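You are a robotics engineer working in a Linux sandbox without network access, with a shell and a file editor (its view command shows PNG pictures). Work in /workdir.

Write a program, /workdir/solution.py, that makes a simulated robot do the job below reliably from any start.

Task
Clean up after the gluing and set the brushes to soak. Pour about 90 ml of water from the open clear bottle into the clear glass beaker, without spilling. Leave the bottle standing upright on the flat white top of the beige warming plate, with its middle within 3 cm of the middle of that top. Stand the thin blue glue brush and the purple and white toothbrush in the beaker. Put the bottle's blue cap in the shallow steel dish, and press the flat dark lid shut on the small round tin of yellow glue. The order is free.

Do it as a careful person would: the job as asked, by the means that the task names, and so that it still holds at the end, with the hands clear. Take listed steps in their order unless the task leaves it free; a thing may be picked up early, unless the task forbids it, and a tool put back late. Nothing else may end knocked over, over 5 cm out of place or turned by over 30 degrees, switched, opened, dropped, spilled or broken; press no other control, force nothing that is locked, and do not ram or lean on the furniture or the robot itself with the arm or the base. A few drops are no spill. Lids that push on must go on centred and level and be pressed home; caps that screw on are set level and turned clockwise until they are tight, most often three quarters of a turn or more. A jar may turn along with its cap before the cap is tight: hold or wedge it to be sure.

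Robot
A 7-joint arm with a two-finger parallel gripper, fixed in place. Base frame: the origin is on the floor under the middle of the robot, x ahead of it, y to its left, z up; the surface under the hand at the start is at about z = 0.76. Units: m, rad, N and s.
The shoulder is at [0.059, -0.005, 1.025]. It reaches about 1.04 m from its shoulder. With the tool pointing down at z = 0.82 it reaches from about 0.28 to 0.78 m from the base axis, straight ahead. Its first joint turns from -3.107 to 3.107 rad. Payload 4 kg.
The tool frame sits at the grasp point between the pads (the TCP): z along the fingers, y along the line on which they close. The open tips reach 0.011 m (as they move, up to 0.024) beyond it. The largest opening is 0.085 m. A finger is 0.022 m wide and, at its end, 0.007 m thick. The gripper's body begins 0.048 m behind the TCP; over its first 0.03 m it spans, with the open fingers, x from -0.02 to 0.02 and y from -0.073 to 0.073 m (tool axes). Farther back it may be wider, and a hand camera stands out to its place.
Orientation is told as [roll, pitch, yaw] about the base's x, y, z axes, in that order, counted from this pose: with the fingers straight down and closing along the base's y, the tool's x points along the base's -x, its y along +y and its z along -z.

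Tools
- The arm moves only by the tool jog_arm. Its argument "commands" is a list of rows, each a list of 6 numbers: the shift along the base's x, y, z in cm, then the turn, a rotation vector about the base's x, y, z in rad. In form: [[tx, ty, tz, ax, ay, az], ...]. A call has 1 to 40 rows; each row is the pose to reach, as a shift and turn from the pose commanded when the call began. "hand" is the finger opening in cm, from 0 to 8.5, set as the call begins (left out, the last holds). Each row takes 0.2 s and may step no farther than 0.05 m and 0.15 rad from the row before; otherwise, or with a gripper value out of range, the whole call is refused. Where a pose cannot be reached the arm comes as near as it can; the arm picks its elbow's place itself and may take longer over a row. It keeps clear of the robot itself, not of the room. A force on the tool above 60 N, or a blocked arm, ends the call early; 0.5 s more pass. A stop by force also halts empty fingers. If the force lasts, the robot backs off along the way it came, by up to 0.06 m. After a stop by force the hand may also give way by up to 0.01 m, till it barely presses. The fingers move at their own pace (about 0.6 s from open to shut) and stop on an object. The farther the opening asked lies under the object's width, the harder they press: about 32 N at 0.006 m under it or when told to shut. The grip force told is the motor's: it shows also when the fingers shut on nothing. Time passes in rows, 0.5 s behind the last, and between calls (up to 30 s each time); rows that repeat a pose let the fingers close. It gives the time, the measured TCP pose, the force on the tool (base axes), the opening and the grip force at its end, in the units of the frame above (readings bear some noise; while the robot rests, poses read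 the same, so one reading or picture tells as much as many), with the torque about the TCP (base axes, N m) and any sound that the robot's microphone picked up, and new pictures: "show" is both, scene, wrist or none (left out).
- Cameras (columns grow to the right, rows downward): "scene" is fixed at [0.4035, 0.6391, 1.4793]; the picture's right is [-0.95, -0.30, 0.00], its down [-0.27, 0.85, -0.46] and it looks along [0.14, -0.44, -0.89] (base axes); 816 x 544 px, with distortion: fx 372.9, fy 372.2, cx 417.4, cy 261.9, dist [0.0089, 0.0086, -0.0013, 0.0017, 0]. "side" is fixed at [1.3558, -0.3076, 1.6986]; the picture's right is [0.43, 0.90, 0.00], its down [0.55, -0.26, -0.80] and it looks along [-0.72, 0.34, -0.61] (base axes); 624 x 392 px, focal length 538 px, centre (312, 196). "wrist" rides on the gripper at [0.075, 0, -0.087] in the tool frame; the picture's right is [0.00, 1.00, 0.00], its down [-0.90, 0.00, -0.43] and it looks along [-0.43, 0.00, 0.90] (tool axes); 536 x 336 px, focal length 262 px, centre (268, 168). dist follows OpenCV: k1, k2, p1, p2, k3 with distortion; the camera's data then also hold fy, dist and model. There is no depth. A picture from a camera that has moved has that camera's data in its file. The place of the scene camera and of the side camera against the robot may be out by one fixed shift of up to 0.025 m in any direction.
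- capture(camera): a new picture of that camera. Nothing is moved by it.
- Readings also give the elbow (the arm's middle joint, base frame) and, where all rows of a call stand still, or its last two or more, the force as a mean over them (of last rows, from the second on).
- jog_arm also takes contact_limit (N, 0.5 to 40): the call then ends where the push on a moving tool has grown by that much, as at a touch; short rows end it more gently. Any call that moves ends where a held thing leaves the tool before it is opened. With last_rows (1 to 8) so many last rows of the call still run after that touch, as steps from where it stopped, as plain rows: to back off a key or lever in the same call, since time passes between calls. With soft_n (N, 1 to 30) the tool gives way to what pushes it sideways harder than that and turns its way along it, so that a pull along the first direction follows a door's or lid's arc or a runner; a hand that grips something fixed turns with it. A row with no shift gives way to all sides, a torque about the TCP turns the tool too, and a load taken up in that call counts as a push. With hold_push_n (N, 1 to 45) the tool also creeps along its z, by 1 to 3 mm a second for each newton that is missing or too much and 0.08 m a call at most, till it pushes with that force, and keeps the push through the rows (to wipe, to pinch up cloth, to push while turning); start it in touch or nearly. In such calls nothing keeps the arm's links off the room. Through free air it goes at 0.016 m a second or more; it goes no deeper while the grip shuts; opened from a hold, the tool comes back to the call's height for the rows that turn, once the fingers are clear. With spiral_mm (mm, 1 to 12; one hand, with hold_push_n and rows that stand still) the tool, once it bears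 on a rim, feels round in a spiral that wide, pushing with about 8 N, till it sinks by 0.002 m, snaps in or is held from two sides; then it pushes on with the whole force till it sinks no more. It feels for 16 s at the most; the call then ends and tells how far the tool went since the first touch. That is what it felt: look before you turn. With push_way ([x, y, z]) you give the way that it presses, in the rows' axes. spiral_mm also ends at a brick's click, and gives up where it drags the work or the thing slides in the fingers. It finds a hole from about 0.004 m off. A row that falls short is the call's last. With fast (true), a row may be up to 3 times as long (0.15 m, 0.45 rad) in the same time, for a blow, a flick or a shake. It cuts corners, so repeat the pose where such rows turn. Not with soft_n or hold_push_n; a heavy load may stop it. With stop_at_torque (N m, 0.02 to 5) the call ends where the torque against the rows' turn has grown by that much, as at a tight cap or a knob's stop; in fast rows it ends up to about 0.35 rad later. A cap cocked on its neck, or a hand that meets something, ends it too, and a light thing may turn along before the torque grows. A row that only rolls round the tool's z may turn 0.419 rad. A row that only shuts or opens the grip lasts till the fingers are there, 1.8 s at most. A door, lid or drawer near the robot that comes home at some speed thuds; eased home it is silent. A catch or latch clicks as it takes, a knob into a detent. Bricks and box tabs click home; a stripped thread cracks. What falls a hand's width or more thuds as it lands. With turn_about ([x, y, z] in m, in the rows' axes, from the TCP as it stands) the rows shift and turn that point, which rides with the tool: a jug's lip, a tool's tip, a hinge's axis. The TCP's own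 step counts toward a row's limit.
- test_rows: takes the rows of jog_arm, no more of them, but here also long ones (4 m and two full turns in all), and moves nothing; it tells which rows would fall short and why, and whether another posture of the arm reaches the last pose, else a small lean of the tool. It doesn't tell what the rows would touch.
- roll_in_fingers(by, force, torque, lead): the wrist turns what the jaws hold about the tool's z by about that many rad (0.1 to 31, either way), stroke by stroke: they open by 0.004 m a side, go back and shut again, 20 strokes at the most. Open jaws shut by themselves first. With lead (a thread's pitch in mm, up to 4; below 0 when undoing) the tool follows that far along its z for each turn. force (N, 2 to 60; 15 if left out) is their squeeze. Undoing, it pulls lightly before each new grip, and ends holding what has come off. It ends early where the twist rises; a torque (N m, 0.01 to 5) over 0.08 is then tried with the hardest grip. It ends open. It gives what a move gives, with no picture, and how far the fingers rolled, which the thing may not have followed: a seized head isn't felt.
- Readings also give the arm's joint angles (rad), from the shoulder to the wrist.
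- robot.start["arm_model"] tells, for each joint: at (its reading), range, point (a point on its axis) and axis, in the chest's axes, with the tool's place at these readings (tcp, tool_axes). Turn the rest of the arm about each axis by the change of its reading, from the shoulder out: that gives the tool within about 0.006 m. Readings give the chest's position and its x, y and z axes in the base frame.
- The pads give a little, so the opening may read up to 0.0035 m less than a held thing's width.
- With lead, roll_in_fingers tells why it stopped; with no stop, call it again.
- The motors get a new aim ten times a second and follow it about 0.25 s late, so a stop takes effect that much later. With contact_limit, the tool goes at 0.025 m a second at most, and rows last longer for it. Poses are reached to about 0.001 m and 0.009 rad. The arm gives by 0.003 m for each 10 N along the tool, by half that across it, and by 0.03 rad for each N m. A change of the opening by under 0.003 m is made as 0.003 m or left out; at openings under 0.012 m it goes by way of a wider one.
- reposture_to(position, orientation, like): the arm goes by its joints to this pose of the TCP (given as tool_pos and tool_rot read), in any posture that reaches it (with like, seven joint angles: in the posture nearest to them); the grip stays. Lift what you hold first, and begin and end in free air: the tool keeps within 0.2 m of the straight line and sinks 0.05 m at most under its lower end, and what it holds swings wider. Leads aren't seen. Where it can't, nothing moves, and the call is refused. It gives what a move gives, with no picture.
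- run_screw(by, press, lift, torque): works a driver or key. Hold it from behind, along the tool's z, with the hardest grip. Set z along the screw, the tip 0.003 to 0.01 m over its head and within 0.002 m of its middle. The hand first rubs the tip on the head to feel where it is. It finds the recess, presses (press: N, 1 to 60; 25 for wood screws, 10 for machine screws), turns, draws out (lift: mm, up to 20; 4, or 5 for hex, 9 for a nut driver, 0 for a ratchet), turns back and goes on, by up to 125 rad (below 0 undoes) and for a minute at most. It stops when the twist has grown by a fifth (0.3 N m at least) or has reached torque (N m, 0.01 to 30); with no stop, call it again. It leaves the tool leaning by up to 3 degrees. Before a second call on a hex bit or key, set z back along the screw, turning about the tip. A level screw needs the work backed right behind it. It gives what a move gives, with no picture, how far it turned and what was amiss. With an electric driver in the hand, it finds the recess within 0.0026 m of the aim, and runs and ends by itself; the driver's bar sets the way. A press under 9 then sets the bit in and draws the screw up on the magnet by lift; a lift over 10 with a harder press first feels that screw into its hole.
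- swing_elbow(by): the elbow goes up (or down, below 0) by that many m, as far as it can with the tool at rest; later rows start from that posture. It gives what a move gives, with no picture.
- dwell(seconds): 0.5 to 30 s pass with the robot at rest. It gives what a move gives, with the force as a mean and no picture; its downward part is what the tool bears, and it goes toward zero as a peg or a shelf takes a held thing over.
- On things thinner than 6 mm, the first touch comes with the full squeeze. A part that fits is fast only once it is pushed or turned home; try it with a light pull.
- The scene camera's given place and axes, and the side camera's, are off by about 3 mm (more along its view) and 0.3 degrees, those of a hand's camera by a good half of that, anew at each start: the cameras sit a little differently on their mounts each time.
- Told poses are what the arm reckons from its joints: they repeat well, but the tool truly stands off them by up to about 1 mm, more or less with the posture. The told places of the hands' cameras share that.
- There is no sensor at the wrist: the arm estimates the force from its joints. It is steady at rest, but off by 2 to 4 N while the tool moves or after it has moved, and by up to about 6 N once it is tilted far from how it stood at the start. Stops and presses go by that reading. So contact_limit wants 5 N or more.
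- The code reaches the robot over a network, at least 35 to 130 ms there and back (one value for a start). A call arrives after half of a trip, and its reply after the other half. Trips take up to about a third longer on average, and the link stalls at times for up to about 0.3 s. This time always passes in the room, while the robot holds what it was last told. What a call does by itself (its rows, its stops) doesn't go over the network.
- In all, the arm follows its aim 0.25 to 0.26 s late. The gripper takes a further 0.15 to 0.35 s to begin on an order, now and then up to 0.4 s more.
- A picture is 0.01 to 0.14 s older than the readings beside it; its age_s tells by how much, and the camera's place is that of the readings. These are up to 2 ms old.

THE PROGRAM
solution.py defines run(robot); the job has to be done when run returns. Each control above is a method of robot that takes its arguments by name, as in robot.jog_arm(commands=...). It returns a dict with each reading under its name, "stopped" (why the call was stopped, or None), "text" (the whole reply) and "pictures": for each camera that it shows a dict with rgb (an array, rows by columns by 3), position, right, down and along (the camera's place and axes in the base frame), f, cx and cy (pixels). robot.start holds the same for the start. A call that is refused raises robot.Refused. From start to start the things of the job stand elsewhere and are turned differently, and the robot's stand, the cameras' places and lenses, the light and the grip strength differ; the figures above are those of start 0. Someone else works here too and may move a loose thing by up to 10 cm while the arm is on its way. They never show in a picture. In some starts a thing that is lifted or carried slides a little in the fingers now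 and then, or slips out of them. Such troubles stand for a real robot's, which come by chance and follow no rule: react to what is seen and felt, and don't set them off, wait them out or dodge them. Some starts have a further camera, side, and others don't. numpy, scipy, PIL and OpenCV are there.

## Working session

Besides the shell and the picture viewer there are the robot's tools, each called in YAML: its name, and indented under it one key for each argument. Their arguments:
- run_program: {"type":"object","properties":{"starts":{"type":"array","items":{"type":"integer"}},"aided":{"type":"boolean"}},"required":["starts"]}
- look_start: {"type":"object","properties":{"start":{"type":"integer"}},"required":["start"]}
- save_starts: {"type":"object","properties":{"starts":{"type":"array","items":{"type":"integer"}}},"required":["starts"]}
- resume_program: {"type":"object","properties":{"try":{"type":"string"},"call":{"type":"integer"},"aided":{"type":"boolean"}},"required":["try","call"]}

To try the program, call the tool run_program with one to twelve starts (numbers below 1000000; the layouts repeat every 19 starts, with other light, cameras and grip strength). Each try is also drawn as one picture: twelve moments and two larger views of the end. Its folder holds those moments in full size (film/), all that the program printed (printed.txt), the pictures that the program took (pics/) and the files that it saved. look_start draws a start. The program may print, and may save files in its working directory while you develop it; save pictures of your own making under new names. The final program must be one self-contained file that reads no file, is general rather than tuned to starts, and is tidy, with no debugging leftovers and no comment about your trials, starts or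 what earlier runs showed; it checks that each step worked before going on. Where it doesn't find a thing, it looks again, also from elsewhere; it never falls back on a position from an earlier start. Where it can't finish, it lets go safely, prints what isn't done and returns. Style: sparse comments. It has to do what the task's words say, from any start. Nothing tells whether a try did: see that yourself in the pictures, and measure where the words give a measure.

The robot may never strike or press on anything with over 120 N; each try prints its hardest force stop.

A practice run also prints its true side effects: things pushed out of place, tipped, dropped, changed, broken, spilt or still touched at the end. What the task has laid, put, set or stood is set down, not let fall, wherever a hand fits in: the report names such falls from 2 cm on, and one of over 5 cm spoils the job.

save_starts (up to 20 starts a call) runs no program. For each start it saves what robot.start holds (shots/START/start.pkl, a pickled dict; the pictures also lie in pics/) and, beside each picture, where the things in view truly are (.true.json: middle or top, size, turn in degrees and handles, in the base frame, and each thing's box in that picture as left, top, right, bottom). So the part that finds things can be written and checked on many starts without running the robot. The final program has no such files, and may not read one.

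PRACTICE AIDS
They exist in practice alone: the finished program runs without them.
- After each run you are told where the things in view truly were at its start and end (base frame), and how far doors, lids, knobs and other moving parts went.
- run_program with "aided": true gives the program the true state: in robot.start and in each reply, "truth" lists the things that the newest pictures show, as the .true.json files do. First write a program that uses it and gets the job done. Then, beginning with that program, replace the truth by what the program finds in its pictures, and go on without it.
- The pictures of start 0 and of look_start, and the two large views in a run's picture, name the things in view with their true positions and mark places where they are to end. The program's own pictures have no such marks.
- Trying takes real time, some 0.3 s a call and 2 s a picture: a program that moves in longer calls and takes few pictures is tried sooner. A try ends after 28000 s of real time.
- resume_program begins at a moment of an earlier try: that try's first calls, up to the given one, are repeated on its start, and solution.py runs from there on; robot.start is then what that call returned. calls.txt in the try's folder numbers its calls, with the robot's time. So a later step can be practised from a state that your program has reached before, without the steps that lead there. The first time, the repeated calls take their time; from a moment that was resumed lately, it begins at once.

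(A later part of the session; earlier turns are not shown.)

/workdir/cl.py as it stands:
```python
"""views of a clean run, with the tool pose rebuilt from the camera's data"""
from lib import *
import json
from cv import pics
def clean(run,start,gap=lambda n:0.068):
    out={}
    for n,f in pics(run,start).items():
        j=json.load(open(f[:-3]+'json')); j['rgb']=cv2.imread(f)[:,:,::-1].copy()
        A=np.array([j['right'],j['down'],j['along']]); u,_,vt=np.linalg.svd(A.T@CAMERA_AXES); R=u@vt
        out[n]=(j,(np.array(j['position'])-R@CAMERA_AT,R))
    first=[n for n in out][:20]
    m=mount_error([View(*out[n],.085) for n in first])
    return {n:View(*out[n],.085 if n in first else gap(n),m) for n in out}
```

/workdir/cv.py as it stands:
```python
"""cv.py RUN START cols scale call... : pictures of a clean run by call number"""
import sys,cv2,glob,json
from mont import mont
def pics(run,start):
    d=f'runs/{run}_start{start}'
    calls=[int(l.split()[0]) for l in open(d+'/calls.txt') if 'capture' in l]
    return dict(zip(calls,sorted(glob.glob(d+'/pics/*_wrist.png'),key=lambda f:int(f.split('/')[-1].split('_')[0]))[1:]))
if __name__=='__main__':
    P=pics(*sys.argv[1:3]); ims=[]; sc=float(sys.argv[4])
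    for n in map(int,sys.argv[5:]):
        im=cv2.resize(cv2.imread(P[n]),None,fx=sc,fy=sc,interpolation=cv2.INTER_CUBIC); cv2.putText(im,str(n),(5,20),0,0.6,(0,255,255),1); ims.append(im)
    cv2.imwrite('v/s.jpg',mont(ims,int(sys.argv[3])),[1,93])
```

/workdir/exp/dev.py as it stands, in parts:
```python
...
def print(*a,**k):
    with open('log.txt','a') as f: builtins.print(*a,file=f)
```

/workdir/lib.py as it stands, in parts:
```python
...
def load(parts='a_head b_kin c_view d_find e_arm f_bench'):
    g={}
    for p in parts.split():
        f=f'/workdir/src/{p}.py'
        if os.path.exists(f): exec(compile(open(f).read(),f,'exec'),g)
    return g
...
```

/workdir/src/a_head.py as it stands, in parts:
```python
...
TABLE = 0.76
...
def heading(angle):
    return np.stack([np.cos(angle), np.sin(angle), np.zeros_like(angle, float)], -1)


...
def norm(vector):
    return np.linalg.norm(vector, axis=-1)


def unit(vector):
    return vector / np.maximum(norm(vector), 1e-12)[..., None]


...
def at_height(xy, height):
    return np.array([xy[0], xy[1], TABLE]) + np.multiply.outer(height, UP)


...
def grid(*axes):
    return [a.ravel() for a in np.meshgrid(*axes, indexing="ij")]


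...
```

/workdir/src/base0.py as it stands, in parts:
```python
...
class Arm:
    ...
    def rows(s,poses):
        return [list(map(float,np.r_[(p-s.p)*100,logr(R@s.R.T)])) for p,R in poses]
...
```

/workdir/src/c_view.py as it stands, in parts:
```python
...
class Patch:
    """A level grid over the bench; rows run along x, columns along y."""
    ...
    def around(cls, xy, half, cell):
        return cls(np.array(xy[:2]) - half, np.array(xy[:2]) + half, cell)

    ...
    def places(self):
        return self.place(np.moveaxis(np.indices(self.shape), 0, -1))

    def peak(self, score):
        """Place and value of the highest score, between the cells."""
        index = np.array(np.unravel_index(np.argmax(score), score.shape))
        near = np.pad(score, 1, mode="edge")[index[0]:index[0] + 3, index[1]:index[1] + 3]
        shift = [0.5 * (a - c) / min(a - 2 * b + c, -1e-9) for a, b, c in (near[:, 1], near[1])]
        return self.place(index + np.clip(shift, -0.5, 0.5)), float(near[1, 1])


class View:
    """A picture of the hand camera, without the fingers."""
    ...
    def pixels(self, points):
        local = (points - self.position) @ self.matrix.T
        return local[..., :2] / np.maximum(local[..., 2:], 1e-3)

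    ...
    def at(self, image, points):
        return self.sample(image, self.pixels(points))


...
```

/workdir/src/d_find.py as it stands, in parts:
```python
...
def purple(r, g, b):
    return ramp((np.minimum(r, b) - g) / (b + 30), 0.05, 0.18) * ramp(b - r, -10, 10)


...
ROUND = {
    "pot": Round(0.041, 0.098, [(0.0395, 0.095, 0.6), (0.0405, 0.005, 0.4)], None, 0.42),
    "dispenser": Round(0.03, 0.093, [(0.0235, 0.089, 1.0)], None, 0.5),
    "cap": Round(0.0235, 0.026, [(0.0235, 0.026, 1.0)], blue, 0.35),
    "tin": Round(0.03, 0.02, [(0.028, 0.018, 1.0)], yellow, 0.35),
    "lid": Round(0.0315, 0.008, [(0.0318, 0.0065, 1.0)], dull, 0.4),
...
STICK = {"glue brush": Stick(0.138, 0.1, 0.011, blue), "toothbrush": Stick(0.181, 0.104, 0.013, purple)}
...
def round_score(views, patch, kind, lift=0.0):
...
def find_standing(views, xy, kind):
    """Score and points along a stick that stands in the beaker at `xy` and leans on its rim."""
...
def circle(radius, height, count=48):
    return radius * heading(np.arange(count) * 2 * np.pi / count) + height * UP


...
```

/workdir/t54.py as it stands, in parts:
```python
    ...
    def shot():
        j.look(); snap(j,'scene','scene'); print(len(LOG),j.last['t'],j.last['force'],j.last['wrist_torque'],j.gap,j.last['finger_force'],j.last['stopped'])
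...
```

```bash
cd /workdir && cat src/i_run.py src/g_hand.py && ls runs/027_start72000 && ls runs | tail -50
```

```text
    # ---- the whole

    def steps(self):
        """Each step with its check."""
        steps = {"pour the water": (self.pour, self.enough_poured),
                 "park the bottle": (self.park_bottle, self.bottle_parked),
                 "put the cap in the dish": (self.stow_cap, self.cap_stowed),
                 "shut the tin": (self.shut_tin, self.tin_shut)}
        for name in STICK:
            steps[f"stand the {name} in the beaker"] = partial(self.soak, name), partial(self.soaking, name)
        return steps

    def tried(self, action, title):
        """False if the action fails or says so."""
        try:
            result = action()
            return result is None or bool(result)
        except (Failed, ValueError, self.robot.Refused) as trouble:
            print(f"{title}: {trouble}")
            self.recover()
            if isinstance(trouble, NoWay):
                self.room.leeway = min(self.room.leeway + 0.003, 0.006)
            return False

    def work(self):
        """Goes through the steps till all are found done in one round. Returns those that are not."""
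        for tries in (3, 2, 1, 0):
            undone = []
            for title, (action, check) in self.steps().items():
                self.room.leeway = 0.0
                if not self.tried(check, title):
                    undone.append(title)
                    waits = title.startswith("stand") and tries > 1 and not self.enough_poured()
                    for _ in range(0 if waits else tries):
                        self.tried(action, title)
                        if self.tried(check, title):
                            break
            if not undone:
                break
        return undone


def run(robot):
    job = Job(robot)
    undone = job.work() if job.tried(job.survey, "look round") else list(job.steps())
    print("Not done: " + "; ".join(undone) if undone else "The job is done.")


# ---------------------------------------------------------------- taking up and setting down

NODS = [0.0, 0.5]


def pinch(xy, head, lean, width, low):
    """The tool pose that puts the pads round a flat thing with their lowest corner at the height `low`."""
    tip = tip_reach(width)
    back = tip * np.sin(lean) - 0.011 * np.cos(lean) * np.clip(lean / 0.7, -1, 1)
    height = low + tip * np.cos(lean) + 0.011 * np.abs(np.sin(lean))
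    return at_height((0, 0), height) + np.r_[xy, 0] - back[..., None] * heading(head), hand_frame(head, lean)


def width_of(name):
    return STICK[name].width if name in STICK else 2 * ROUND[name].radius


class Hand(Bench):
    def holds(self):
        return abs(self.gap - width_of(self.load)) < 0.006 and self.last["finger_force"] > 5

    def check_hold(self):
        if not self.holds():
            raise Failed(f"the {self.load} isn't in the fingers")

    def balls(self):
        return with_load(hand_balls(self.gap), self.load, self.held)

    def carrying(self, place):
        """The tool pose that has the held thing at that place."""
        return compose(place, inverse(self.held))

    def carried(self):
        return compose(self.measured(), self.held)

    def refit(self, view):
        self.check_hold()
        fit = (fit_lid if self.load == "lid" else fit_bottle)(view, self.measured(), self.held)
        self.held, self.sighted = fit or self.held, bool(fit)

    def close_on(self, name, pose, opening=OPEN):
        if opening < OPEN:
            self.grip(opening)
        self.trail.append(self.pose)
        if not self.attempt(pose, step=0.005, contact_limit=9):
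            self.stale.add(name)
            raise Failed(f"the hand met something on its way to the {name}")
        self.grip(0.0)
        place = self.place_of(name)
        if name in ROUND:
            place = place[0], about_z(bearing(pose[1][:, 0]))
        self.load, self.held = name, compose(inverse(self.measured()), place)
        self.held[0][1] = 0.0
        del self.room.cylinders[name]
        self.check_hold()

    def touch_down(self, pose):
        self.step_to(raised(pose, 0.014), step=0.02)
        self.check_hold()
        if self.attempt(raised(pose, -0.012), step=0.002, contact_limit=6):
            raise Failed(f"there is nothing under the {self.load}")
        self.check_hold()

    def release(self, spot, room=0.016):
        name, self.load = self.load, None
        self.grip(self.gap + room)
        if spot:
            self.note(name, spot)

    def bringings(self, name, held, target, height, distance):
        """Legs for carrying a flat thing up to another, looking at that from the distance, and laying it on it."""
        xy, balls = self.spots[target].xy, with_load(hand_balls(width_of(name)), name, held)
        head, farther = grid(HEADS, [0.0, 0.035, 0.07])
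        down = compose((at_height(xy, height), about_z(head)), inverse(held))
        view = sighting(down[1], at_height(xy, 0.02), (distance + farther)[:, None], up=0.28)
        return [Leg(self.overhead(view), balls, [name]), Leg(view, balls, [name]), Leg(raised(down, 0.05), balls, [name]),
                Leg(down, hand_balls(width_of(name) + 0.016), [name, target])], 4 * farther

    def fetch(self, name, low, target, height, distance):
        """Picks up a flat round thing and takes it near another. Returns the pose in which it rests on that."""
        width, leans = width_of(name), np.arange(0, 0.85, 0.1)
        grips = inverse(pinch((0, 0), 0 * leans, leans, width, low))
        ease = [self.ease(*self.bringings(name, compose(take(grips, i), (TABLE * UP, np.eye(3))), target, height, distance))
                for i in range(len(leans))]
        head, lean = grid(HEADS, leans)

        def plan():
            xy, _, lift = self.spots[name]
            grasp = pinch(xy, head, lean, width, low + lift)
            hover = raised(grasp, 0.06)
            return [Leg(self.overhead(hover), hand_balls(OPEN)), Leg(hover, hand_balls(OPEN), [name]),
                    Leg(grasp, hand_balls(min(width + 0.022, OPEN)), [name])], 0.3 * lean - np.interp(lean, leans, ease)

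        self.grip(OPEN)
        _, (grasp,) = self.approach(name, plan)
        self.close_on(name, grasp, width + 0.022)
        self.go(self.trail.pop(), step=0.015)
        self.check_hold()
        return self.approach(target, lambda: self.bringings(name, self.held, target, height, distance))[1][-1]

    def settings(self, place, nod=0.0):
        """Legs for setting the held thing down at these places and drawing the hand off it."""
        down, balls = self.carrying(place), self.balls()
        empty = hand_balls(min(self.gap + 0.016, OPEN))
        hover, away = raised(down, 0.05), backed(down, 0.09) if self.load == "bottle" else raised(down, 0.05)
        return [Leg(self.overhead(nodded(hover, nod)), balls), Leg(hover, balls), Leg(down, empty), Leg(away, empty),
                Leg(self.overhead(nodded(away, nod)), empty)]

    def set_down(self, spot):
        name = self.load
        angles, nod = grid([spot.angle] if name in STICK else HEADS, NODS if name == "bottle" else [0.0])
        legs = self.settings(place_at(name, spot._replace(angle=angles)), nod)
        index, (_, hover, down, away, above) = self.set_out(legs, 0.3 * nod, steady=name == "bottle")
        self.step_to(hover, step=0.025)
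        if name == "bottle":
            self.refit(self.look())
            down = self.carrying(place_at(name, spot._replace(angle=angles[index])))
        self.touch_down(down)
        self.release(spot)
        self.trail = [above]
        self.go(away, step=0.015)
        self.retreat()

    def put_back(self):
        """Sets what is held down where it came from, or else on a free place near there."""
        home, body = self.spots[self.load], body_balls(self.load)
        offsets = np.r_[np.zeros((1, 3)), circle(0.02, 0.0, 6), circle(0.045, 0.0, 8), circle(0.075, 0.0, 10)]
        spots = [Spot(home.xy + offset[:2], home.angle) for offset in offsets]
        spots = [s for s in spots if self.room.clearance(placed(place_at(self.load, s), body[:, :3]), body[:, 3]) > 0]
        for spot in [home] * (self.load == "bottle" and home.lift > 0) + spots:
            with suppress(NoWay):
                return self.set_down(spot)
        raise NoWay(f"there is no place for the {self.load}")

    def let_go(self):
        """Lowers what is held till it rests on something, and takes the hand off it."""
        (place, frame), name = self.carried(), self.load
        spot = Spot(place[:2], bearing(frame[:, 0]))
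        down = self.carrying(place_at(name, spot))
        self.attempt((self.pose[0], down[1]), step=0.02)
        self.attempt(raised(down, -0.005), step=0.005, contact_limit=6)
        self.release(spot)
        self.stale.add(name)
        self.attempt(backed(self.pose, 0.09), self.overhead(backed(self.pose, 0.09)), step=0.015)

    def recover(self):
        """Gets the hand out, and what it holds back on the bench."""
        for _ in range(3):
            try:
                if self.load and not self.holds():
                    self.spots[self.load] = Spot(self.carried()[0][:2])
                    self.stale.add(self.load)
                    self.release(None, 0.03)
                self.retreat()
                return self.put_back() if self.load else None
            except Failed:
                self.trail = self.trail[:-1]
        self.trail = []
        if self.load:
            self.let_go()
calls.txt
film
film.png
pics
printed.txt
solution.py
022_start63006
022_start63007
022_start63008
022_start63009
023_start63010
023_start63011
023_start63012
023_start63013
024_start63011
024_start63012
024_start63013
024_start63014
024_start63015
024_start63016
025_start70000
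025_start70001
025_start70002
025_start70003
025_start70004
025_start70005
025_start70006
025_start70007
025_start70008
025_start70009
025_start70010
025_start70011
026_start70010
026_start71000
026_start71001
026_start71002
026_start71003
026_start71004
026_start71005
026_start71006
026_start71007
026_start71008
026_start71009
026_start71010
027_start61002
027_start71010
027_start72000
027_start72001
027_start72002
027_start72003
027_start72004
027_start72005
027_start72006
027_start72007
027_start72008
027_start72009
```

```bash
cd /workdir && cat lib.py && cat > t95.py <<'E'
"""collects the pairs of views of the beaker from the clean runs"""
from cl import *
import glob,pickle
out=[]
for d in sorted(glob.glob('runs/02[567]_*')+glob.glob('runs/018_*')):
    run,start=d[5:8],int(d.split('start')[1])
    V=clean(run,start,lambda n:.045)
    ns=sorted(V)
    pairs=[(a,b) for a,b in zip(ns,ns[1:]) if b==a+2 and a>60 and 0.05<norm(V[a].shot[1][0]-V[b].shot[1][0])<.16 and norm(V[a].shot[1][1]-V[b].shot[1][1])<.05]
    if not pairs: continue
    last=pairs[-1]; views=[V[n] for n in last]
    c=np.mean([v.shot[0]['position'] for v in views],0)
    p=Patch.around(c[:2],.16,.0015); xy,s=p.peak(round_score(views,p,ROUND['beaker']))
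    for a,b in pairs:
        c2=np.mean([V[n].shot[0]['position'] for n in (a,b)],0)
        if norm(c2[:2]-c[:2])<.02:
            views=[V[a],V[b]]
            sc=[find_standing(views,xy,STICK[k])[0] for k in STICK]
            out.append((run,start,a,xy,[(v.shot,) for v in views]))
            print(run,start,a,np.round(xy,3),round(float(s),2),np.round(sc,2),flush=True)
E
time python3 t95.py > t95.txt; cat t95.txt | awk '{print}' | head -220
```

```text
import pickle,glob,os,sys,time
import numpy as np
def load(parts='a_head b_kin c_view d_find e_arm f_bench'):
    g={}
    for p in parts.split():
        f=f'/workdir/src/{p}.py'
        if os.path.exists(f): exec(compile(open(f).read(),f,'exec'),g)
    return g
G=load(); globals().update({k:v for k,v in G.items() if not k.startswith('__')})
NAMES=dict(bottle='rinse bottle',beaker='lab beaker',cap='cap',dish='screw dish',tin='tin of ultraviolet glue',lid='glue tin lid',pot='tool pot',plate='warming plate')
NAMES.update({'glue brush':'glue brush','toothbrush':'toothbrush'})
def scan(f,n=None):
    L=pickle.load(open(f,'rb'))[:n]; T={}
    for l in L:
        for x in l['truth'] or []: T.setdefault(x['name'],dict(x,centre=x.get('centre',x.get('top'))))
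    return [View(l['pic'],l['pose'],l['gap']) for l in L],{k:T[v] for k,v in NAMES.items() if v in T}
SCANS=sorted(glob.glob('/workdir/runs/009_*/log.pkl'))
OLD=sorted(glob.glob('/workdir/runs/007_*/log.pkl'))
def log(f):
    """log entries with calibrated views l['v'] and truth dict l['T']"""
    L=pickle.load(open(f if '/' in f else sorted(glob.glob(f'/workdir/runs/*_start{f}/log.pkl'))[-1],'rb'))
    m=mount_error([View(l['pic'],l['pose'],l['gap']) for l in L[:20] if l['gap']>.084]); inv={v:k for k,v in NAMES.items()}
    for l in L:
        l['v']=View(l['pic'],l['pose'],l['gap'],m); l['T']={inv[x['name']]:dict(x,centre=np.array(x.get('centre',x.get('top')))) for x in l['truth'] or [] if x['name'] in inv}
    return LTraceback (most recent call last):
  File "/workdir/t95.py", line 9, in <module>
    pairs=[(a,b) for a,b in zip(ns,ns[1:]) if b==a+2 and a>60 and 0.05<norm(V[a].shot[1][0]-V[b].shot[1][0])<.16 and norm(V[a].shot[1][1]-V[b].shot[1][1])<.05]
                                                                                                                     ^^^^^^^^^^^^^^^^^^^^^^^^^^^^^^^^^^^^^^^^^
ValueError: The truth value of an array with more than one element is ambiguous. Use a.any() or a.all()

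real	0m1.440s
user	0m1.102s
sys	0m0.303s
```

```bash
cd /workdir && sed -i 's/norm(V\[a\].shot\[1\]\[1\]-V\[b\].shot\[1\]\[1\])<.05/np.abs(V[a].shot[1][1]-V[b].shot[1][1]).max()<.05/' t95.py && python3 - <<'E'
s=open('t95.py').read()
s=s.replace("out.append((run,start,a,xy,[(v.shot,) for v in views]))","out.append((run,start,a,xy,[v.shot for v in views],views[0].mount if hasattr(views[0],'mount') else None))")
s+="pickle.dump(out,open('stand.pkl','wb'))\n"
open('t95.py','w').write(s)
E
grep -n "class View" -A22 src/c_view.py; time python3 t95.py > t95.txt; cat t95.txt | head -240
```

```text
30:class View:
31-    """A picture of the hand camera, without the fingers."""
32-
33-    def __init__(self, picture, pose, gap, mount=(0.0, 0.0, 0.0)):
34-        self.shot = picture, pose, gap
35-        self.rgb = np.ascontiguousarray(picture["rgb"]).astype(np.float32)
36-        self.position = picture["position"] + pose[1] @ mount
37-        axes = np.array([picture["right"], picture["down"], picture["along"]], float)
38-        self.focal = picture["f"]
39-        lens = np.array([[self.focal, 0, picture["cx"] - 0.5], [0, self.focal, picture["cy"] - 0.5], [0, 0, 1]])
40-        self.matrix = lens @ axes
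41-        self.free = np.ones(self.rgb.shape[:2], np.float32)
42-        for outline in finger_outlines(gap):
43-            self.hide(pose[0] + outline @ pose[1].T)
44-
45-    def hide(self, points):
46-        cv2.fillConvexPoly(self.free, cv2.convexHull(np.round(self.pixels(points)).astype(np.int32)), 0)
47-
48-    def without(self, points):
49-        other = copy.copy(self)
50-        other.free = self.free.copy()
51-        other.hide(points)
52-        return other
018 60000 226 [0.463 0.351] 0.35 [0.65 0.  ]
018 60000 270 [0.463 0.351] 0.35 [0.66 0.  ]
018 60000 286 [0.463 0.351] 0.35 [0.67 0.  ]
018 60000 288 [0.463 0.351] 0.35 [0.68 0.  ]
018 60000 290 [0.463 0.351] 0.35 [0.68 0.  ]
018 60001 359 [0.473 0.123] 0.4 [0.03 0.  ]
018 60001 385 [0.473 0.123] 0.4 [0.02 0.  ]
018 60001 515 [0.473 0.123] 0.4 [0.01 0.  ]
018 60001 517 [0.473 0.123] 0.4 [0.02 0.  ]
018 60001 519 [0.473 0.123] 0.4 [0.02 0.  ]
018 60001 592 [0.473 0.123] 0.4 [0.03 0.  ]
018 60001 594 [0.473 0.123] 0.4 [0.02 0.  ]
018 60001 596 [0.473 0.123] 0.4 [0.02 0.  ]
018 60001 612 [0.473 0.123] 0.4 [0.03 0.  ]
018 60001 614 [0.473 0.123] 0.4 [0.03 0.  ]
018 60001 616 [0.473 0.123] 0.4 [0.03 0.  ]
018 60002 204 [0.313 0.325] 0.36 [0.99 0.  ]
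018 60002 230 [0.313 0.325] 0.36 [0.99 0.97]
018 60002 246 [0.313 0.325] 0.36 [0.98 0.97]
018 60002 248 [0.313 0.325] 0.36 [0.98 0.97]
018 60002 250 [0.313 0.325] 0.36 [0.99 0.98]
018 60003 204 [0.383 0.263] 0.43 [0.96 0.  ]
018 60003 230 [0.383 0.263] 0.43 [0.94 0.97]
018 60003 246 [0.383 0.263] 0.43 [0.94 0.98]
018 60003 248 [0.383 0.263] 0.43 [0.94 0.97]
018 60003 250 [0.383 0.263] 0.43 [0.94 0.97]
018 60004 208 [0.371 0.3  ] 0.44 [0.72 0.  ]
018 60004 234 [0.371 0.3  ] 0.44 [0.73 0.  ]
018 60004 250 [0.371 0.3  ] 0.44 [0.72 0.  ]
018 60004 252 [0.371 0.3  ] 0.44 [0.73 0.  ]
018 60004 254 [0.371 0.3  ] 0.44 [0.73 0.  ]
018 60005 204 [0.27  0.291] 0.39 [0.97 0.02]
018 60005 230 [0.27  0.291] 0.39 [0.96 0.93]
018 60005 246 [0.27  0.291] 0.39 [0.96 0.93]
018 60005 248 [0.27  0.291] 0.39 [0.96 0.94]
018 60005 250 [0.27  0.291] 0.39 [0.96 0.94]
018 60006 221 [0.317 0.279] 0.44 [0.56 0.  ]
018 60006 247 [0.317 0.279] 0.44 [0.56 0.  ]
018 60006 263 [0.317 0.279] 0.44 [0.55 0.  ]
018 60006 265 [0.317 0.279] 0.44 [0.55 0.  ]
018 60006 267 [0.317 0.279] 0.44 [0.55 0.  ]
018 60007 222 [0.371 0.399] 0.42 [0.72 0.  ]
018 60007 248 [0.371 0.399] 0.42 [0.72 0.  ]
018 60007 264 [0.371 0.399] 0.42 [0.72 0.  ]
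018 60007 266 [0.371 0.399] 0.42 [0.72 0.  ]
018 60007 268 [0.371 0.399] 0.42 [0.72 0.  ]
018 60008 227 [0.218 0.594] 0.44 [0.94 0.04]
018 60008 253 [0.218 0.594] 0.44 [0.91 0.84]
018 60008 269 [0.218 0.594] 0.44 [0.93 0.82]
018 60008 271 [0.218 0.594] 0.44 [0.93 0.82]
018 60008 273 [0.218 0.594] 0.44 [0.93 0.81]
018 60009 225 [ 0.272 -0.188] 0.38 [0.08 0.99]
018 60009 243 [ 0.272 -0.188] 0.38 [0.08 0.99]
018 60009 260 [ 0.272 -0.188] 0.38 [0.07 0.99]
018 60009 276 [ 0.272 -0.188] 0.38 [0.07 0.99]
018 60010 204 [0.295 0.119] 0.46 [0.97 0.02]
018 60010 230 [0.295 0.119] 0.46 [0.96 0.93]
018 60010 246 [0.295 0.119] 0.46 [0.96 0.92]
018 60010 248 [0.295 0.119] 0.46 [0.96 0.93]
018 60010 250 [0.295 0.119] 0.46 [0.96 0.93]
018 60011 230 [0.428 0.075] 0.43 [0.68 0.  ]
018 60011 274 [0.428 0.075] 0.43 [0.68 0.  ]
018 60011 290 [0.428 0.075] 0.43 [0.68 0.  ]
018 60011 292 [0.428 0.075] 0.43 [0.67 0.  ]
018 60011 294 [0.428 0.075] 0.43 [0.65 0.  ]
025 70000 246 [0.318 0.278] 0.44 [0.56 0.  ]
025 70000 272 [0.318 0.278] 0.44 [0.55 0.  ]
025 70000 288 [0.318 0.278] 0.44 [0.56 0.  ]
025 70000 290 [0.318 0.278] 0.44 [0.56 0.  ]
025 70000 292 [0.318 0.278] 0.44 [0.56 0.  ]
025 70001 237 [0.37  0.399] 0.44 [0.7 0. ]
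025 70001 263 [0.37  0.399] 0.44 [0.71 0.  ]
025 70001 279 [0.37  0.399] 0.44 [0.7 0. ]
025 70001 281 [0.37  0.399] 0.44 [0.7 0. ]
025 70001 283 [0.37  0.399] 0.44 [0.7 0. ]
025 70002 249 [0.22  0.593] 0.46 [0.96 0.05]
025 70002 275 [0.22  0.593] 0.46 [0.92 0.92]
025 70002 291 [0.22  0.593] 0.46 [0.91 0.93]
025 70002 293 [0.22  0.593] 0.46 [0.92 0.95]
025 70002 295 [0.22  0.593] 0.46 [0.93 0.93]
025 70003 214 [ 0.27  -0.191] 0.43 [0.97 0.02]
025 70003 258 [ 0.27  -0.191] 0.43 [0.95 0.91]
025 70003 274 [ 0.27  -0.191] 0.43 [0.95 0.91]
025 70003 276 [ 0.27  -0.191] 0.43 [0.95 0.91]
025 70003 278 [ 0.27  -0.191] 0.43 [0.95 0.91]
025 70004 218 [0.427 0.11 ] 0.38 [0.72 0.  ]
025 70004 244 [0.427 0.11 ] 0.38 [0.73 0.  ]
025 70004 260 [0.427 0.11 ] 0.38 [0.72 0.  ]
025 70004 262 [0.427 0.11 ] 0.38 [0.72 0.  ]
025 70004 264 [0.427 0.11 ] 0.38 [0.72 0.  ]
025 70005 237 [0.328 0.22 ] 0.44 [0.98 0.17]
025 70005 281 [0.328 0.22 ] 0.44 [0.95 0.94]
025 70005 297 [0.328 0.22 ] 0.44 [0.95 0.96]
025 70005 299 [0.328 0.22 ] 0.44 [0.95 0.96]
025 70005 301 [0.328 0.22 ] 0.44 [0.95 0.96]
025 70006 228 [0.38 0.32] 0.44 [0.71 0.  ]
025 70006 254 [0.38 0.32] 0.44 [0.71 0.  ]
025 70006 270 [0.38 0.32] 0.44 [0.71 0.  ]
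025 70006 272 [0.38 0.32] 0.44 [0.7 0. ]
025 70006 274 [0.38 0.32] 0.44 [0.7 0. ]
025 70007 236 [0.233 0.367] 0.46 [0.98 0.  ]
025 70007 262 [0.233 0.367] 0.46 [0.97 0.96]
025 70007 278 [0.233 0.367] 0.46 [0.97 0.95]
025 70007 280 [0.233 0.367] 0.46 [0.97 0.95]
025 70007 282 [0.233 0.367] 0.46 [0.97 0.96]
025 70008 253 [0.374 0.311] 0.47 [0.7 0. ]
025 70008 279 [0.374 0.311] 0.47 [0.7 0. ]
025 70008 295 [0.374 0.311] 0.47 [0.7 0. ]
025 70008 297 [0.374 0.311] 0.47 [0.7 0. ]
025 70008 299 [0.374 0.311] 0.47 [0.7 0. ]
025 70009 232 [0.418 0.317] 0.37 [0.72 0.  ]
025 70009 258 [0.418 0.317] 0.37 [0.73 0.02]
025 70009 274 [0.418 0.317] 0.37 [0.72 0.02]
025 70009 276 [0.418 0.317] 0.37 [0.73 0.02]
025 70009 278 [0.418 0.317] 0.37 [0.73 0.02]
025 70010 311 [0.274 0.327] 0.44 [0.98 0.1 ]
025 70010 355 [0.274 0.327] 0.44 [0.93 0.84]
025 70010 485 [0.274 0.327] 0.44 [0.94 0.83]
025 70010 487 [0.274 0.327] 0.44 [0.93 0.84]
025 70010 489 [0.274 0.327] 0.44 [0.93 0.84]
025 70010 562 [0.274 0.327] 0.44 [0.93 0.84]
025 70010 564 [0.274 0.327] 0.44 [0.93 0.83]
025 70010 566 [0.274 0.327] 0.44 [0.93 0.85]
025 70010 582 [0.274 0.327] 0.44 [0.94 0.86]
025 70010 584 [0.274 0.327] 0.44 [0.94 0.85]
025 70010 586 [0.274 0.327] 0.44 [0.93 0.84]
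025 70011 236 [0.379 0.422] 0.41 [0.71 0.  ]
025 70011 262 [0.379 0.422] 0.41 [0.7 0. ]
025 70011 278 [0.379 0.422] 0.41 [0.71 0.  ]
025 70011 280 [0.379 0.422] 0.41 [0.7 0. ]
025 70011 282 [0.379 0.422] 0.41 [0.7 0. ]
026 70010 218 [0.336 0.18 ] 0.4 [0.52 0.  ]
026 70010 262 [0.336 0.18 ] 0.4 [0.53 0.  ]
026 70010 278 [0.336 0.18 ] 0.4 [0.55 0.  ]
026 70010 280 [0.336 0.18 ] 0.4 [0.54 0.  ]
026 70010 282 [0.336 0.18 ] 0.4 [0.54 0.  ]
026 71000 236 [0.384 0.37 ] 0.37 [0.7 0. ]
026 71000 262 [0.384 0.37 ] 0.37 [0.7 0. ]
026 71000 278 [0.384 0.37 ] 0.37 [0.7 0. ]
026 71000 280 [0.384 0.37 ] 0.37 [0.71 0.  ]
026 71000 282 [0.384 0.37 ] 0.37 [0.71 0.  ]
026 71001 232 [0.318 0.499] 0.42 [0.88 0.25]
026 71001 276 [0.318 0.499] 0.42 [0.87 0.98]
026 71001 292 [0.318 0.499] 0.42 [0.88 0.99]
026 71001 294 [0.318 0.499] 0.42 [0.88 0.98]
026 71001 296 [0.318 0.499] 0.42 [0.89 0.98]
026 71002 236 [0.474 0.123] 0.44 [0. 0.]
026 71002 262 [0.474 0.123] 0.44 [0. 0.]
026 71002 278 [0.474 0.123] 0.44 [0. 0.]
026 71002 280 [0.474 0.123] 0.44 [0. 0.]
026 71002 282 [0.474 0.123] 0.44 [0. 0.]
026 71003 219 [0.315 0.326] 0.41 [0.98 0.  ]
026 71003 245 [0.315 0.326] 0.41 [0.98 0.94]
026 71003 261 [0.315 0.326] 0.41 [0.98 0.94]
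026 71003 263 [0.315 0.326] 0.41 [0.98 0.94]
026 71003 265 [0.315 0.326] 0.41 [0.98 0.94]
026 71004 214 [0.411 0.37 ] 0.33 [0.77 0.13]
026 71004 267 [0.411 0.37 ] 0.33 [0.77 0.  ]
026 71004 283 [0.411 0.37 ] 0.33 [0.77 0.  ]
026 71004 285 [0.411 0.37 ] 0.33 [0.78 0.  ]
026 71004 287 [0.411 0.37 ] 0.33 [0.77 0.  ]
026 71005 214 [0.37  0.301] 0.41 [0.72 0.  ]
026 71005 240 [0.37  0.301] 0.41 [0.72 0.  ]
026 71005 256 [0.37  0.301] 0.41 [0.72 0.  ]
026 71005 258 [0.37  0.301] 0.41 [0.73 0.  ]
026 71005 260 [0.37  0.301] 0.41 [0.73 0.  ]
026 71006 287 [0.423 0.302] 0.34 [0.74 0.  ]
026 71006 303 [0.423 0.302] 0.34 [0.75 0.  ]
026 71006 305 [0.423 0.302] 0.34 [0.74 0.  ]
026 71006 307 [0.423 0.302] 0.34 [0.74 0.  ]
026 71007 232 [0.321 0.283] 0.45 [0.53 0.  ]
026 71007 258 [0.321 0.283] 0.45 [0.53 0.  ]
026 71007 274 [0.321 0.283] 0.45 [0.54 0.  ]
026 71007 276 [0.321 0.283] 0.45 [0.54 0.  ]
026 71007 278 [0.321 0.283] 0.45 [0.53 0.  ]
026 71008 255 [0.37  0.399] 0.45 [0.72 0.  ]
026 71008 281 [0.37  0.399] 0.45 [0.73 0.  ]
026 71008 297 [0.37  0.399] 0.45 [0.73 0.  ]
026 71008 299 [0.37  0.399] 0.45 [0.73 0.  ]
026 71008 301 [0.37  0.399] 0.45 [0.73 0.  ]
026 71009 232 [0.219 0.592] 0.46 [0.94 0.07]
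026 71009 258 [0.219 0.592] 0.46 [0.94 0.8 ]
026 71009 274 [0.219 0.592] 0.46 [0.94 0.87]
026 71009 276 [0.219 0.592] 0.46 [0.93 0.86]
026 71009 278 [0.219 0.592] 0.46 [0.94 0.86]
026 71010 881 [ 0.403 -0.114] 0.4 [0.7 0. ]
026 71010 925 [ 0.403 -0.114] 0.4 [0.7 0. ]
026 71010 941 [ 0.403 -0.114] 0.4 [0.71 0.  ]
026 71010 943 [ 0.403 -0.114] 0.4 [0.71 0.  ]
026 71010 945 [ 0.403 -0.114] 0.4 [0.7 0. ]
027 61002 218 [0.373 0.312] 0.45 [0.71 0.  ]
027 61002 244 [0.373 0.312] 0.45 [0.71 0.28]
027 61002 260 [0.373 0.312] 0.45 [0.71 0.28]
027 61002 262 [0.373 0.312] 0.45 [0.72 0.28]
027 61002 264 [0.373 0.312] 0.45 [0.72 0.28]
027 71010 210 [ 0.404 -0.114] 0.4 [0.69 0.  ]
027 71010 254 [ 0.404 -0.114] 0.4 [0.71 0.  ]
027 71010 270 [ 0.404 -0.114] 0.4 [0.71 0.  ]
027 71010 272 [ 0.404 -0.114] 0.4 [0.71 0.  ]
027 71010 274 [ 0.404 -0.114] 0.4 [0.71 0.  ]
027 72000 232 [0.43  0.073] 0.41 [0.68 0.  ]
027 72000 303 [0.43  0.073] 0.41 [0.68 0.  ]
027 72000 305 [0.43  0.073] 0.41 [0.67 0.  ]
027 72000 307 [0.43  0.073] 0.41 [0.67 0.  ]
027 72000 363 [0.43  0.073] 0.41 [0.68 0.  ]
027 72000 365 [0.43  0.073] 0.41 [0.67 0.  ]
027 72000 367 [0.43  0.073] 0.41 [0.67 0.  ]
027 72000 383 [0.43  0.073] 0.41 [0.67 0.  ]
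027 72000 385 [0.43  0.073] 0.41 [0.67 0.  ]
027 72000 387 [0.43  0.073] 0.41 [0.67 0.  ]
027 72000 389 [0.43  0.073] 0.41 [0.67 0.  ]
027 72000 391 [0.43  0.073] 0.41 [0.67 0.  ]
027 72000 447 [0.43  0.073] 0.41 [0.67 0.  ]
027 72000 449 [0.43  0.073] 0.41 [0.68 0.  ]
027 72000 451 [0.43  0.073] 0.41 [0.68 0.  ]
027 72000 507 [0.43  0.073] 0.41 [0.66 0.  ]
027 72000 509 [0.43  0.073] 0.41 [0.67 0.  ]
027 72000 511 [0.43  0.073] 0.41 [0.67 0.  ]
027 72000 527 [0.43  0.073] 0.41 [0.68 0.  ]
027 72000 529 [0.43  0.073] 0.41 [0.67 0.  ]
027 72000 531 [0.43  0.073] 0.41 [0.67 0.  ]
027 72000 533 [0.43  0.073] 0.41 [0.67 0.  ]
027 72000 535 [0.43  0.073] 0.41 [0.67 0.  ]
027 72000 591 [0.43  0.073] 0.41 [0.67 0.  ]
027 72000 593 [0.43  0.073] 0.41 [0.67 0.  ]
027 72000 595 [0.43  0.073] 0.41 [0.67 0.  ]
027 72000 611 [0.43  0.073] 0.41 [0.68 0.  ]
027 72000 613 [0.43  0.073] 0.41 [0.67 0.  ]
027 72000 615 [0.43  0.073] 0.41 [0.67 0.  ]
027 72000 617 [0.43  0.073] 0.41 [0.67 0.  ]
027 72000 619 [0.43  0.073] 0.41 [0.67 0.  ]
027 72001 214 [0.38  0.319] 0.45 [0.71 0.  ]
027 72001 240 [0.38  0.319] 0.45 [0.71 0.  ]
027 72001 256 [0.38  0.319] 0.45 [0.71 0.  ]
027 72001 258 [0.38  0.319] 0.45 [0.71 0.  ]
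027 72001 260 [0.38  0.319] 0.45 [0.71 0.  ]
027 72002 232 [0.353 0.38 ] 0.43 [0.73 0.  ]
027 72002 258 [0.353 0.38 ] 0.43 [0.73 0.  ]
027 72002 274 [0.353 0.38 ] 0.43 [0.73 0.  ]
027 72002 276 [0.353 0.38 ] 0.43 [0.74 0.  ]
real	0m42.123s
user	0m33.823s
sys	0m3.356s
```

```bash
cd /workdir && python3 - <<'E'
s=open('t95.py').read()
s=s.replace("p=Patch.around(c[:2],.16,.0015); xy,s=p.peak(round_score(views,p,ROUND['beaker']))",
"p=Patch.around(c[:2],.12,.0015); m=round_score(views,p,ROUND['beaker'])\n    q=Patch.around(c[:2],.25,.0015); cxy,cs=q.peak(round_score(views,q,ROUND['cap'],.008)); m=m*((norm(p.places()-cxy)>.06)|(cs<.5))*(norm(p.places()-c[:2])<.11); xy,s=p.peak(m)")
s=s.replace("if norm(c2[:2]-c[:2])<.02:","if norm(c2[:2]-c[:2])<.02 and (b,b+2) not in pairs[:0] and not any(o[:2]==(run,start) and o[2]==a-2 for o in out):")
s=s.replace("views[0].mount if hasattr(views[0],'mount') else None","views[0].shot[1][1].T@(views[0].position-views[0].shot[0]['position'])")
open('t95.py','w').write(s)
E
python3 t95.py > t95.txt; awk '{k=$1" "$2; if(k!=p){printf "\n%s %s:",k,$4$5$6; p=k} s=$0; sub(/.*\[/,"",s); printf " %s[%s",$3,s}' t95.txt | cut -c1-170
```

```text
018 60000 [0.3170.501]0.36: 226[0.96 0.26] 270[0.9  0.88] 286[0.91 0.91] 290[0.91 0.9 ]
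018 60001 [0.2930.25]: 359[0.99 0.  ] 385[0.98 0.91] 515[0.98 0.91] 519[0.98 0.91] 592[0.98 0.91] 596[0.98 0.9 ] 612[0.98 0.91] 616[0.98 0.91]
018 60002 [0.3130.325]0.36: 204[0.99 0.  ] 230[0.98 0.97] 246[0.98 0.97] 250[0.99 0.98]
018 60003 [0.3830.263]0.42: 204[0.96 0.  ] 230[0.94 0.97] 246[0.94 0.97] 250[0.94 0.97]
018 60004 [0.250.302]0.36: 208[0.98 0.  ] 234[0.97 0.93] 250[0.96 0.93] 254[0.96 0.94]
018 60005 [0.270.291]0.39: 204[0.97 0.02] 230[0.96 0.93] 246[0.96 0.93] 250[0.96 0.94]
018 60006 [0.2710.39]: 221[0.99 0.1 ] 247[0.99 0.96] 263[0.99 0.95] 267[0.99 0.94]
018 60007 [0.1550.391]0.36: 222[0.01 0.  ] 248[0.01 0.33] 264[0.01 0.33] 268[0.01 0.32]
018 60008 [0.2180.594]0.45: 227[0.94 0.04] 253[0.91 0.83] 269[0.93 0.82] 273[0.93 0.81]
018 60009 [0.272-0.188]: 225[0.07 0.99] 243[0.08 0.99] 260[0.07 0.99] 276[0.07 0.99]
018 60010 [0.2950.119]0.45: 204[0.97 0.02] 230[0.96 0.93] 246[0.96 0.92] 250[0.97 0.93]
018 60011 [0.3280.221]0.33: 230[0.98 0.17] 274[0.94 0.96] 290[0.94 0.97] 294[0.93 0.96]
025 70000 [0.2720.389]0.38: 246[0.99 0.1 ] 272[0.99 0.99] 288[0.99 0.99] 292[0.99 0.99]
025 70001 [0.2520.395]0.35: 237[0.98 0.  ] 263[0.96 0.95] 279[0.96 0.95] 283[0.96 0.95]
025 70002 [0.220.592]0.46: 249[0.96 0.05] 275[0.92 0.92] 291[0.92 0.93] 295[0.93 0.93]
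025 70003 [0.27-0.191]: 214[0.97 0.02] 258[0.95 0.91] 274[0.95 0.91] 278[0.95 0.91]
025 70004 [0.2930.118]0.36: 218[0.97 0.02] 244[0.97 0.95] 260[0.96 0.94] 264[0.97 0.95]
025 70005 [0.3280.22]: 237[0.98 0.17] 281[0.95 0.94] 297[0.95 0.96] 301[0.95 0.96]
025 70006 [0.2710.357]0.36: 228[0.98 0.17] 254[0.97 0.95] 270[0.96 0.95] 274[0.97 0.94]
025 70007 [0.2330.367]0.46: 236[0.98 0.  ] 262[0.97 0.96] 278[0.97 0.95] 282[0.97 0.96]
025 70008 [0.1720.383]0.25: 253[0.04 0.07] 279[0.07 0.59] 295[0.08 0.59] 299[0.08 0.59]
025 70009 [0.2890.346]0.36: 232[0.97 0.02] 258[0.97 0.97] 274[0.97 0.96] 278[0.97 0.97]
025 70010 [0.2740.327]0.44: 311[0.98 0.1 ] 355[0.93 0.84] 485[0.94 0.83] 489[0.93 0.84] 562[0.93 0.84] 566[0.93 0.84] 582[0.94 0.85] 586[0.93 0.84]
025 70011 [0.2490.47]: 236[0.97 0.25] 262[0.97 0.89] 278[0.98 0.94] 282[0.98 0.89]
026 70010 [0.2740.327]0.4: 218[0.96 0.1 ] 262[0.95 0.81] 278[0.96 0.8 ] 282[0.96 0.78]
026 71000 [0.2250.407]0.35: 236[0.98 0.13] 262[0.97 0.99] 278[0.96 0.99] 282[0.96 0.99]
026 71001 [0.3180.499]0.42: 232[0.88 0.25] 276[0.87 0.98] 292[0.89 0.98] 296[0.89 0.98]
026 71002 [0.2920.248]0.41: 236[0.9 0. ] 262[0.98 0.94] 278[0.98 0.93] 282[0.98 0.93]
026 71003 [0.3150.325]0.41: 219[0.98 0.  ] 245[0.98 0.94] 261[0.98 0.94] 265[0.98 0.94]
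026 71004 [0.3820.262]0.32: 214[0.97 0.  ] 267[0.98 0.95] 283[0.97 0.94] 287[0.97 0.95]
026 71005 [0.2510.303]0.38: 214[0.98 0.  ] 240[0.96 0.97] 256[0.96 0.97] 260[0.96 0.97]
026 71006 [0.2680.29]: 287[0.95 0.98] 303[0.94 0.98] 307[0.94 0.97]
026 71007 [0.2720.39]: 232[0.99 0.11] 258[0.98 0.98] 274[0.98 0.97] 278[0.98 0.96]
026 71008 [0.1520.392]0.33: 255[0.01 0.  ] 281[0.11 0.6 ] 297[0.11 0.61] 301[0.11 0.61]
026 71009 [0.2190.592]0.46: 232[0.94 0.07] 258[0.94 0.8 ] 274[0.94 0.87] 278[0.94 0.86]
026 71010 [0.272-0.19: 881[0.97 0.  ] 925[0.91 0.95] 941[0.91 0.95] 945[0.91 0.94]
027 61002 [0.2550.348]0.27: 218[0.96 0.08] 244[0.96 0.98] 260[0.96 0.98] 264[0.96 0.98]
027 71010 [0.273-0.19: 210[0.97 0.  ] 254[0.95 0.89] 270[0.96 0.9 ] 274[0.95 0.89]
027 72000 [0.330.22]0.39: 232[0.98 0.16] 303[0.96 0.52] 307[0.96 0.48] 363[0.96 0.48] 367[0.96 0.49] 383[0.96 0.49] 387[0.96 0.49] 391[0.96 0.51] 447[0.96 0.5 ] 451[0.96 
027 72001 [0.270.356]0.35: 214[0.98 0.16] 240[0.98 0.94] 256[0.98 0.96] 260[0.98 0.95]
027 72002 [0.2350.37]: 232[0.99 0.  ] 258[0.97 0.92] 274[0.97 0.91] 278[0.97 0.94]
027 72003 [0.2540.346]0.31: 288[0.96 0.08] 314[0.96 0.95] 330[0.96 0.91] 334[0.96 0.96]
027 72004 [0.2920.344]0.33: 266[0.98 0.  ] 292[0.96 1.  ] 308[0.96 1.  ] 312[0.96 0.99]
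027 72005 [0.2730.326]0.44: 210[0.95 0.14] 254[0.95 0.94] 270[0.95 0.94] 274[0.95 0.94]
027 72006 [0.250.469]0.41: 236[0.97 0.23] 262[0.96 0.98] 278[0.96 0.98] 282[0.96 0.98]
027 72007 [0.2240.407]0.36: 241[0.96 0.15] 267[0.95 0.97] 283[0.95 0.97] 287[0.95 0.97]
027 72008 [0.3180.501]0.43: 236[0.91 0.23] 280[0.92 0.99] 296[0.92 0.99] 300[0.92 0.99]
027 72009 [0.2920.251]0.38: 245[0.98 0.01] 271[0.96 0.97] 287[0.95 0.98] 291[0.95 0.98]
```

```bash
cd /workdir && cat > t96.py <<'E'
from lib import *
D=pickle.load(open('stand.pkl','rb'))
tiles=[]
for run,start,a,xy,shots,m in D:
    if (run,start,a) in [('027',72000,303),('026',70010,278),('026',71009,258)]:
        views=[View(*s,m) for s in shots]
        sc,pts=find_standing(views,xy,STICK['toothbrush'])
        print(run,start,sc,np.round(pts[[0,-1]]-np.r_[xy,TABLE],3))
        for v in views:
            c=v.pixels(at_height(xy,.1)[None])[0].astype(int); S=5; R=55
            def crop(im): return cv2.resize(cv2.getRectSubPix(im,(2*R,2*R),(float(c[0]),float(c[1]))),None,fx=S*.6,fy=S*.6,interpolation=cv2.INTER_CUBIC)
            im=crop(v.rgb[:,:,::-1].astype(np.uint8).copy())
            for p in v.pixels(pts[::2]): cv2.circle(im,tuple(((p-c+R-.5)*S*.6).astype(int)),1,(0,255,0),-1)
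            share=cv2.morphologyEx(purple(*np.moveaxis(v.rgb,-1,0)),cv2.MORPH_CLOSE,np.ones((7,7)))
            tiles.append(np.hstack([im,crop(np.dstack([(255*share).astype(np.uint8)]*3))]))
cv2.imwrite('v/s.jpg',np.vstack([np.hstack(tiles[i:i+2]) for i in range(0,len(tiles),2)]))
E
python3 t96.py
```

```text
026 70010 0.7999321 [[-0.005  0.012  0.005]
 [-0.044  0.017  0.182]]
026 71009 0.8037193 [[-0.007 -0.015  0.005]
 [ 0.054 -0.01   0.175]]
027 72000 0.52175575 [[ 0.007  0.011  0.005]
 [-0.011  0.046  0.182]]
```

View /workdir/v/s.jpg

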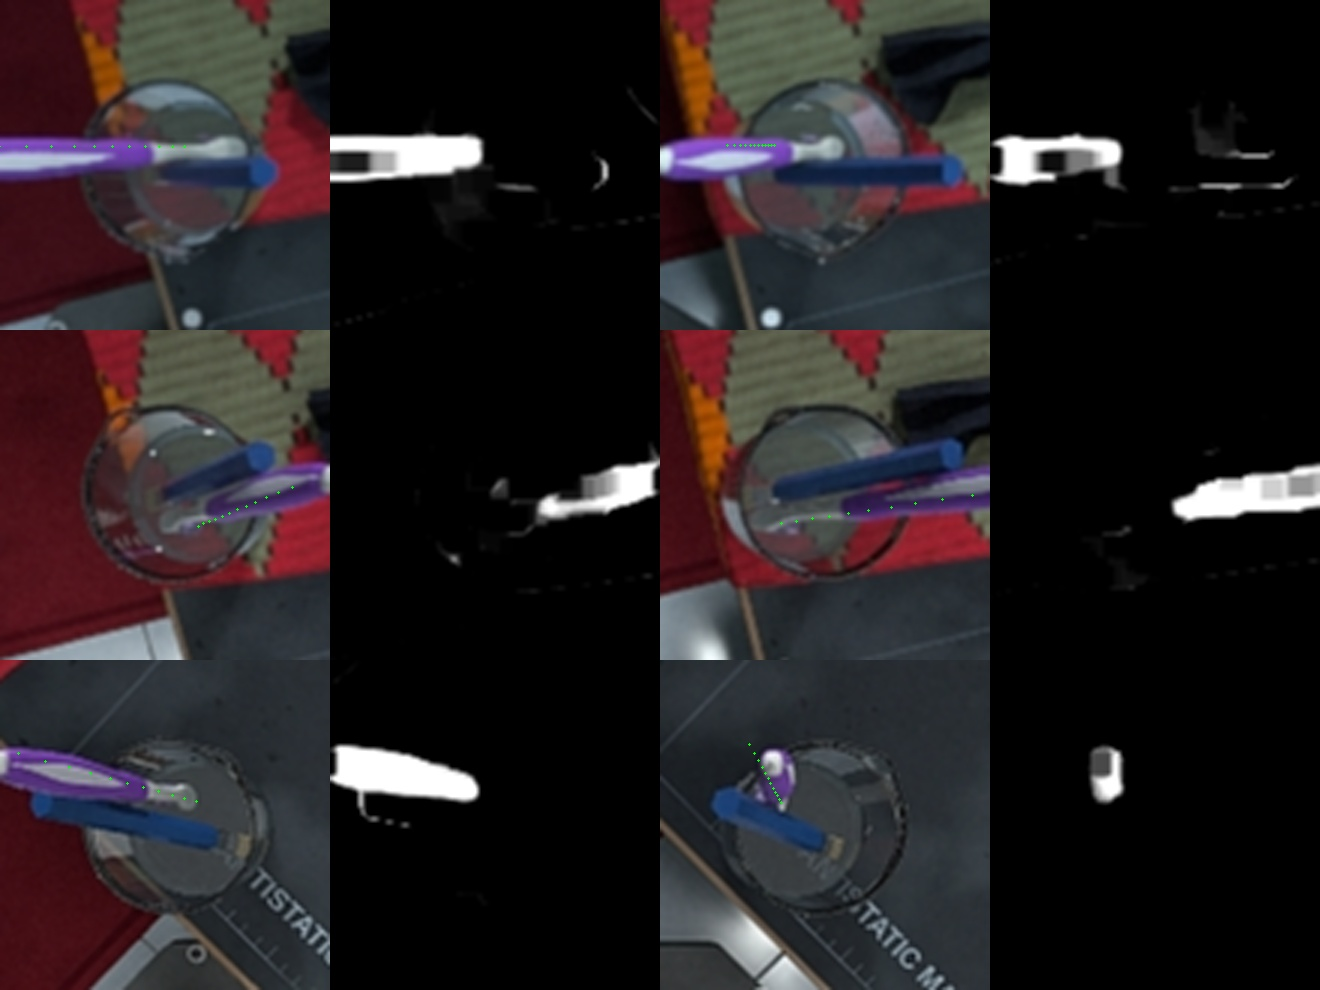

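```bash
cd /workdir && cat > t97.py <<'E'
from lib import *
D=pickle.load(open('stand.pkl','rb'))
def fs(views, xy, kind, backs, mode):
    way, aside, back = grid(np.arange(72) * np.pi / 36, np.linspace(-0.024, 0.024, 7), backs)
    inside = np.hypot(aside, back) < 0.03
    tip = (at_height(xy, 0.005) + aside[:, None] * heading(way + np.pi / 2) - back[:, None] * heading(way))[inside]
    axis = unit(at_height(xy, 0.097) + 0.029 * heading(way[inside]) - tip)
    points = tip[:, None] + np.linspace(0, kind.length, 24)[:, None] * axis[:, None]
    handle = points[:, int(24 * (1 - kind.handle / kind.length)) + 1:]
    s=[]
    for view in views:
        share = cv2.morphologyEx(kind.colour(*np.moveaxis(view.rgb, -1, 0)), cv2.MORPH_CLOSE, np.ones((7, 7)))
        s.append(view.at(cv2.GaussianBlur(share, (0, 0), 2.0), handle).mean(1))
    s=np.array(s)
    return [s.mean(0).max(), np.sqrt(s.prod(0)).max()]
bad={('018',60007),('025',70008),('026',71008)}
seen=set(); rows={}
for run,start,a,xy,shots,m in D:
    if (run,start) in bad: continue
    first=(run,start) not in seen; seen.add((run,start))
    views=[View(*s,m) for s in shots]
    for k in STICK:
        pos = not (first and k=='toothbrush' and (run,start) not in [('026',71006),('018',60009)]) and not ((run,start)==('018',60009) and k=='glue brush')
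        r=fs(views,xy,STICK[k],[-0.01,0,.01,.02,.028],0)+fs(views,xy,STICK[k],np.linspace(-.026,.028,10),0)
        rows.setdefault((k,pos),[]).append((r,(run,start,a)))
for key,R in rows.items():
    A=np.array([r for r,_ in R]); print(key,len(A))
    for c,n in enumerate(['old mean','old geo','new mean','new geo']):
        o=np.argsort(A[:,c]*(1 if key[1] else -1)); 
        done=[];txt=''
        for i in o:
            if R[i][1][:2] not in done and len(done)<4: done.append(R[i][1][:2]); txt+=f' {A[i,c]:.2f} {R[i][1][1]}'
        print('   ',n,txt)
E
time python3 t97.py
```

```text
('glue brush', True) 199
    old mean  0.87 71001 0.90 71002 0.90 60000 0.91 71010
    old geo  0.86 71001 0.90 71002 0.90 60000 0.91 71010
    new mean  0.87 71001 0.90 71002 0.90 60000 0.91 71010
    new geo  0.87 71001 0.90 71002 0.90 60000 0.91 71010
('toothbrush', False) 43
    old mean  0.26 60000 0.25 71001 0.25 70011 0.23 72008
    old geo  0.26 60000 0.25 71001 0.25 70011 0.23 72008
    new mean  0.26 60000 0.25 71001 0.25 70011 0.23 72008
    new geo  0.26 60000 0.25 71001 0.25 70011 0.23 72008
('toothbrush', True) 160
    old mean  0.47 72000 0.78 70010 0.80 71009 0.81 60008
    old geo  0.37 72000 0.78 70010 0.80 71009 0.81 60008
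    new mean  0.79 70010 0.80 72000 0.80 71009 0.83 60008
    new geo  0.78 72000 0.78 70010 0.80 71009 0.82 60008
('glue brush', False) 4
    old mean  0.08 60009
    old geo  0.03 60009
    new mean  0.08 60009
    new geo  0.04 60009
real	0m6.118s
user	0m5.679s
sys	0m0.635s
```

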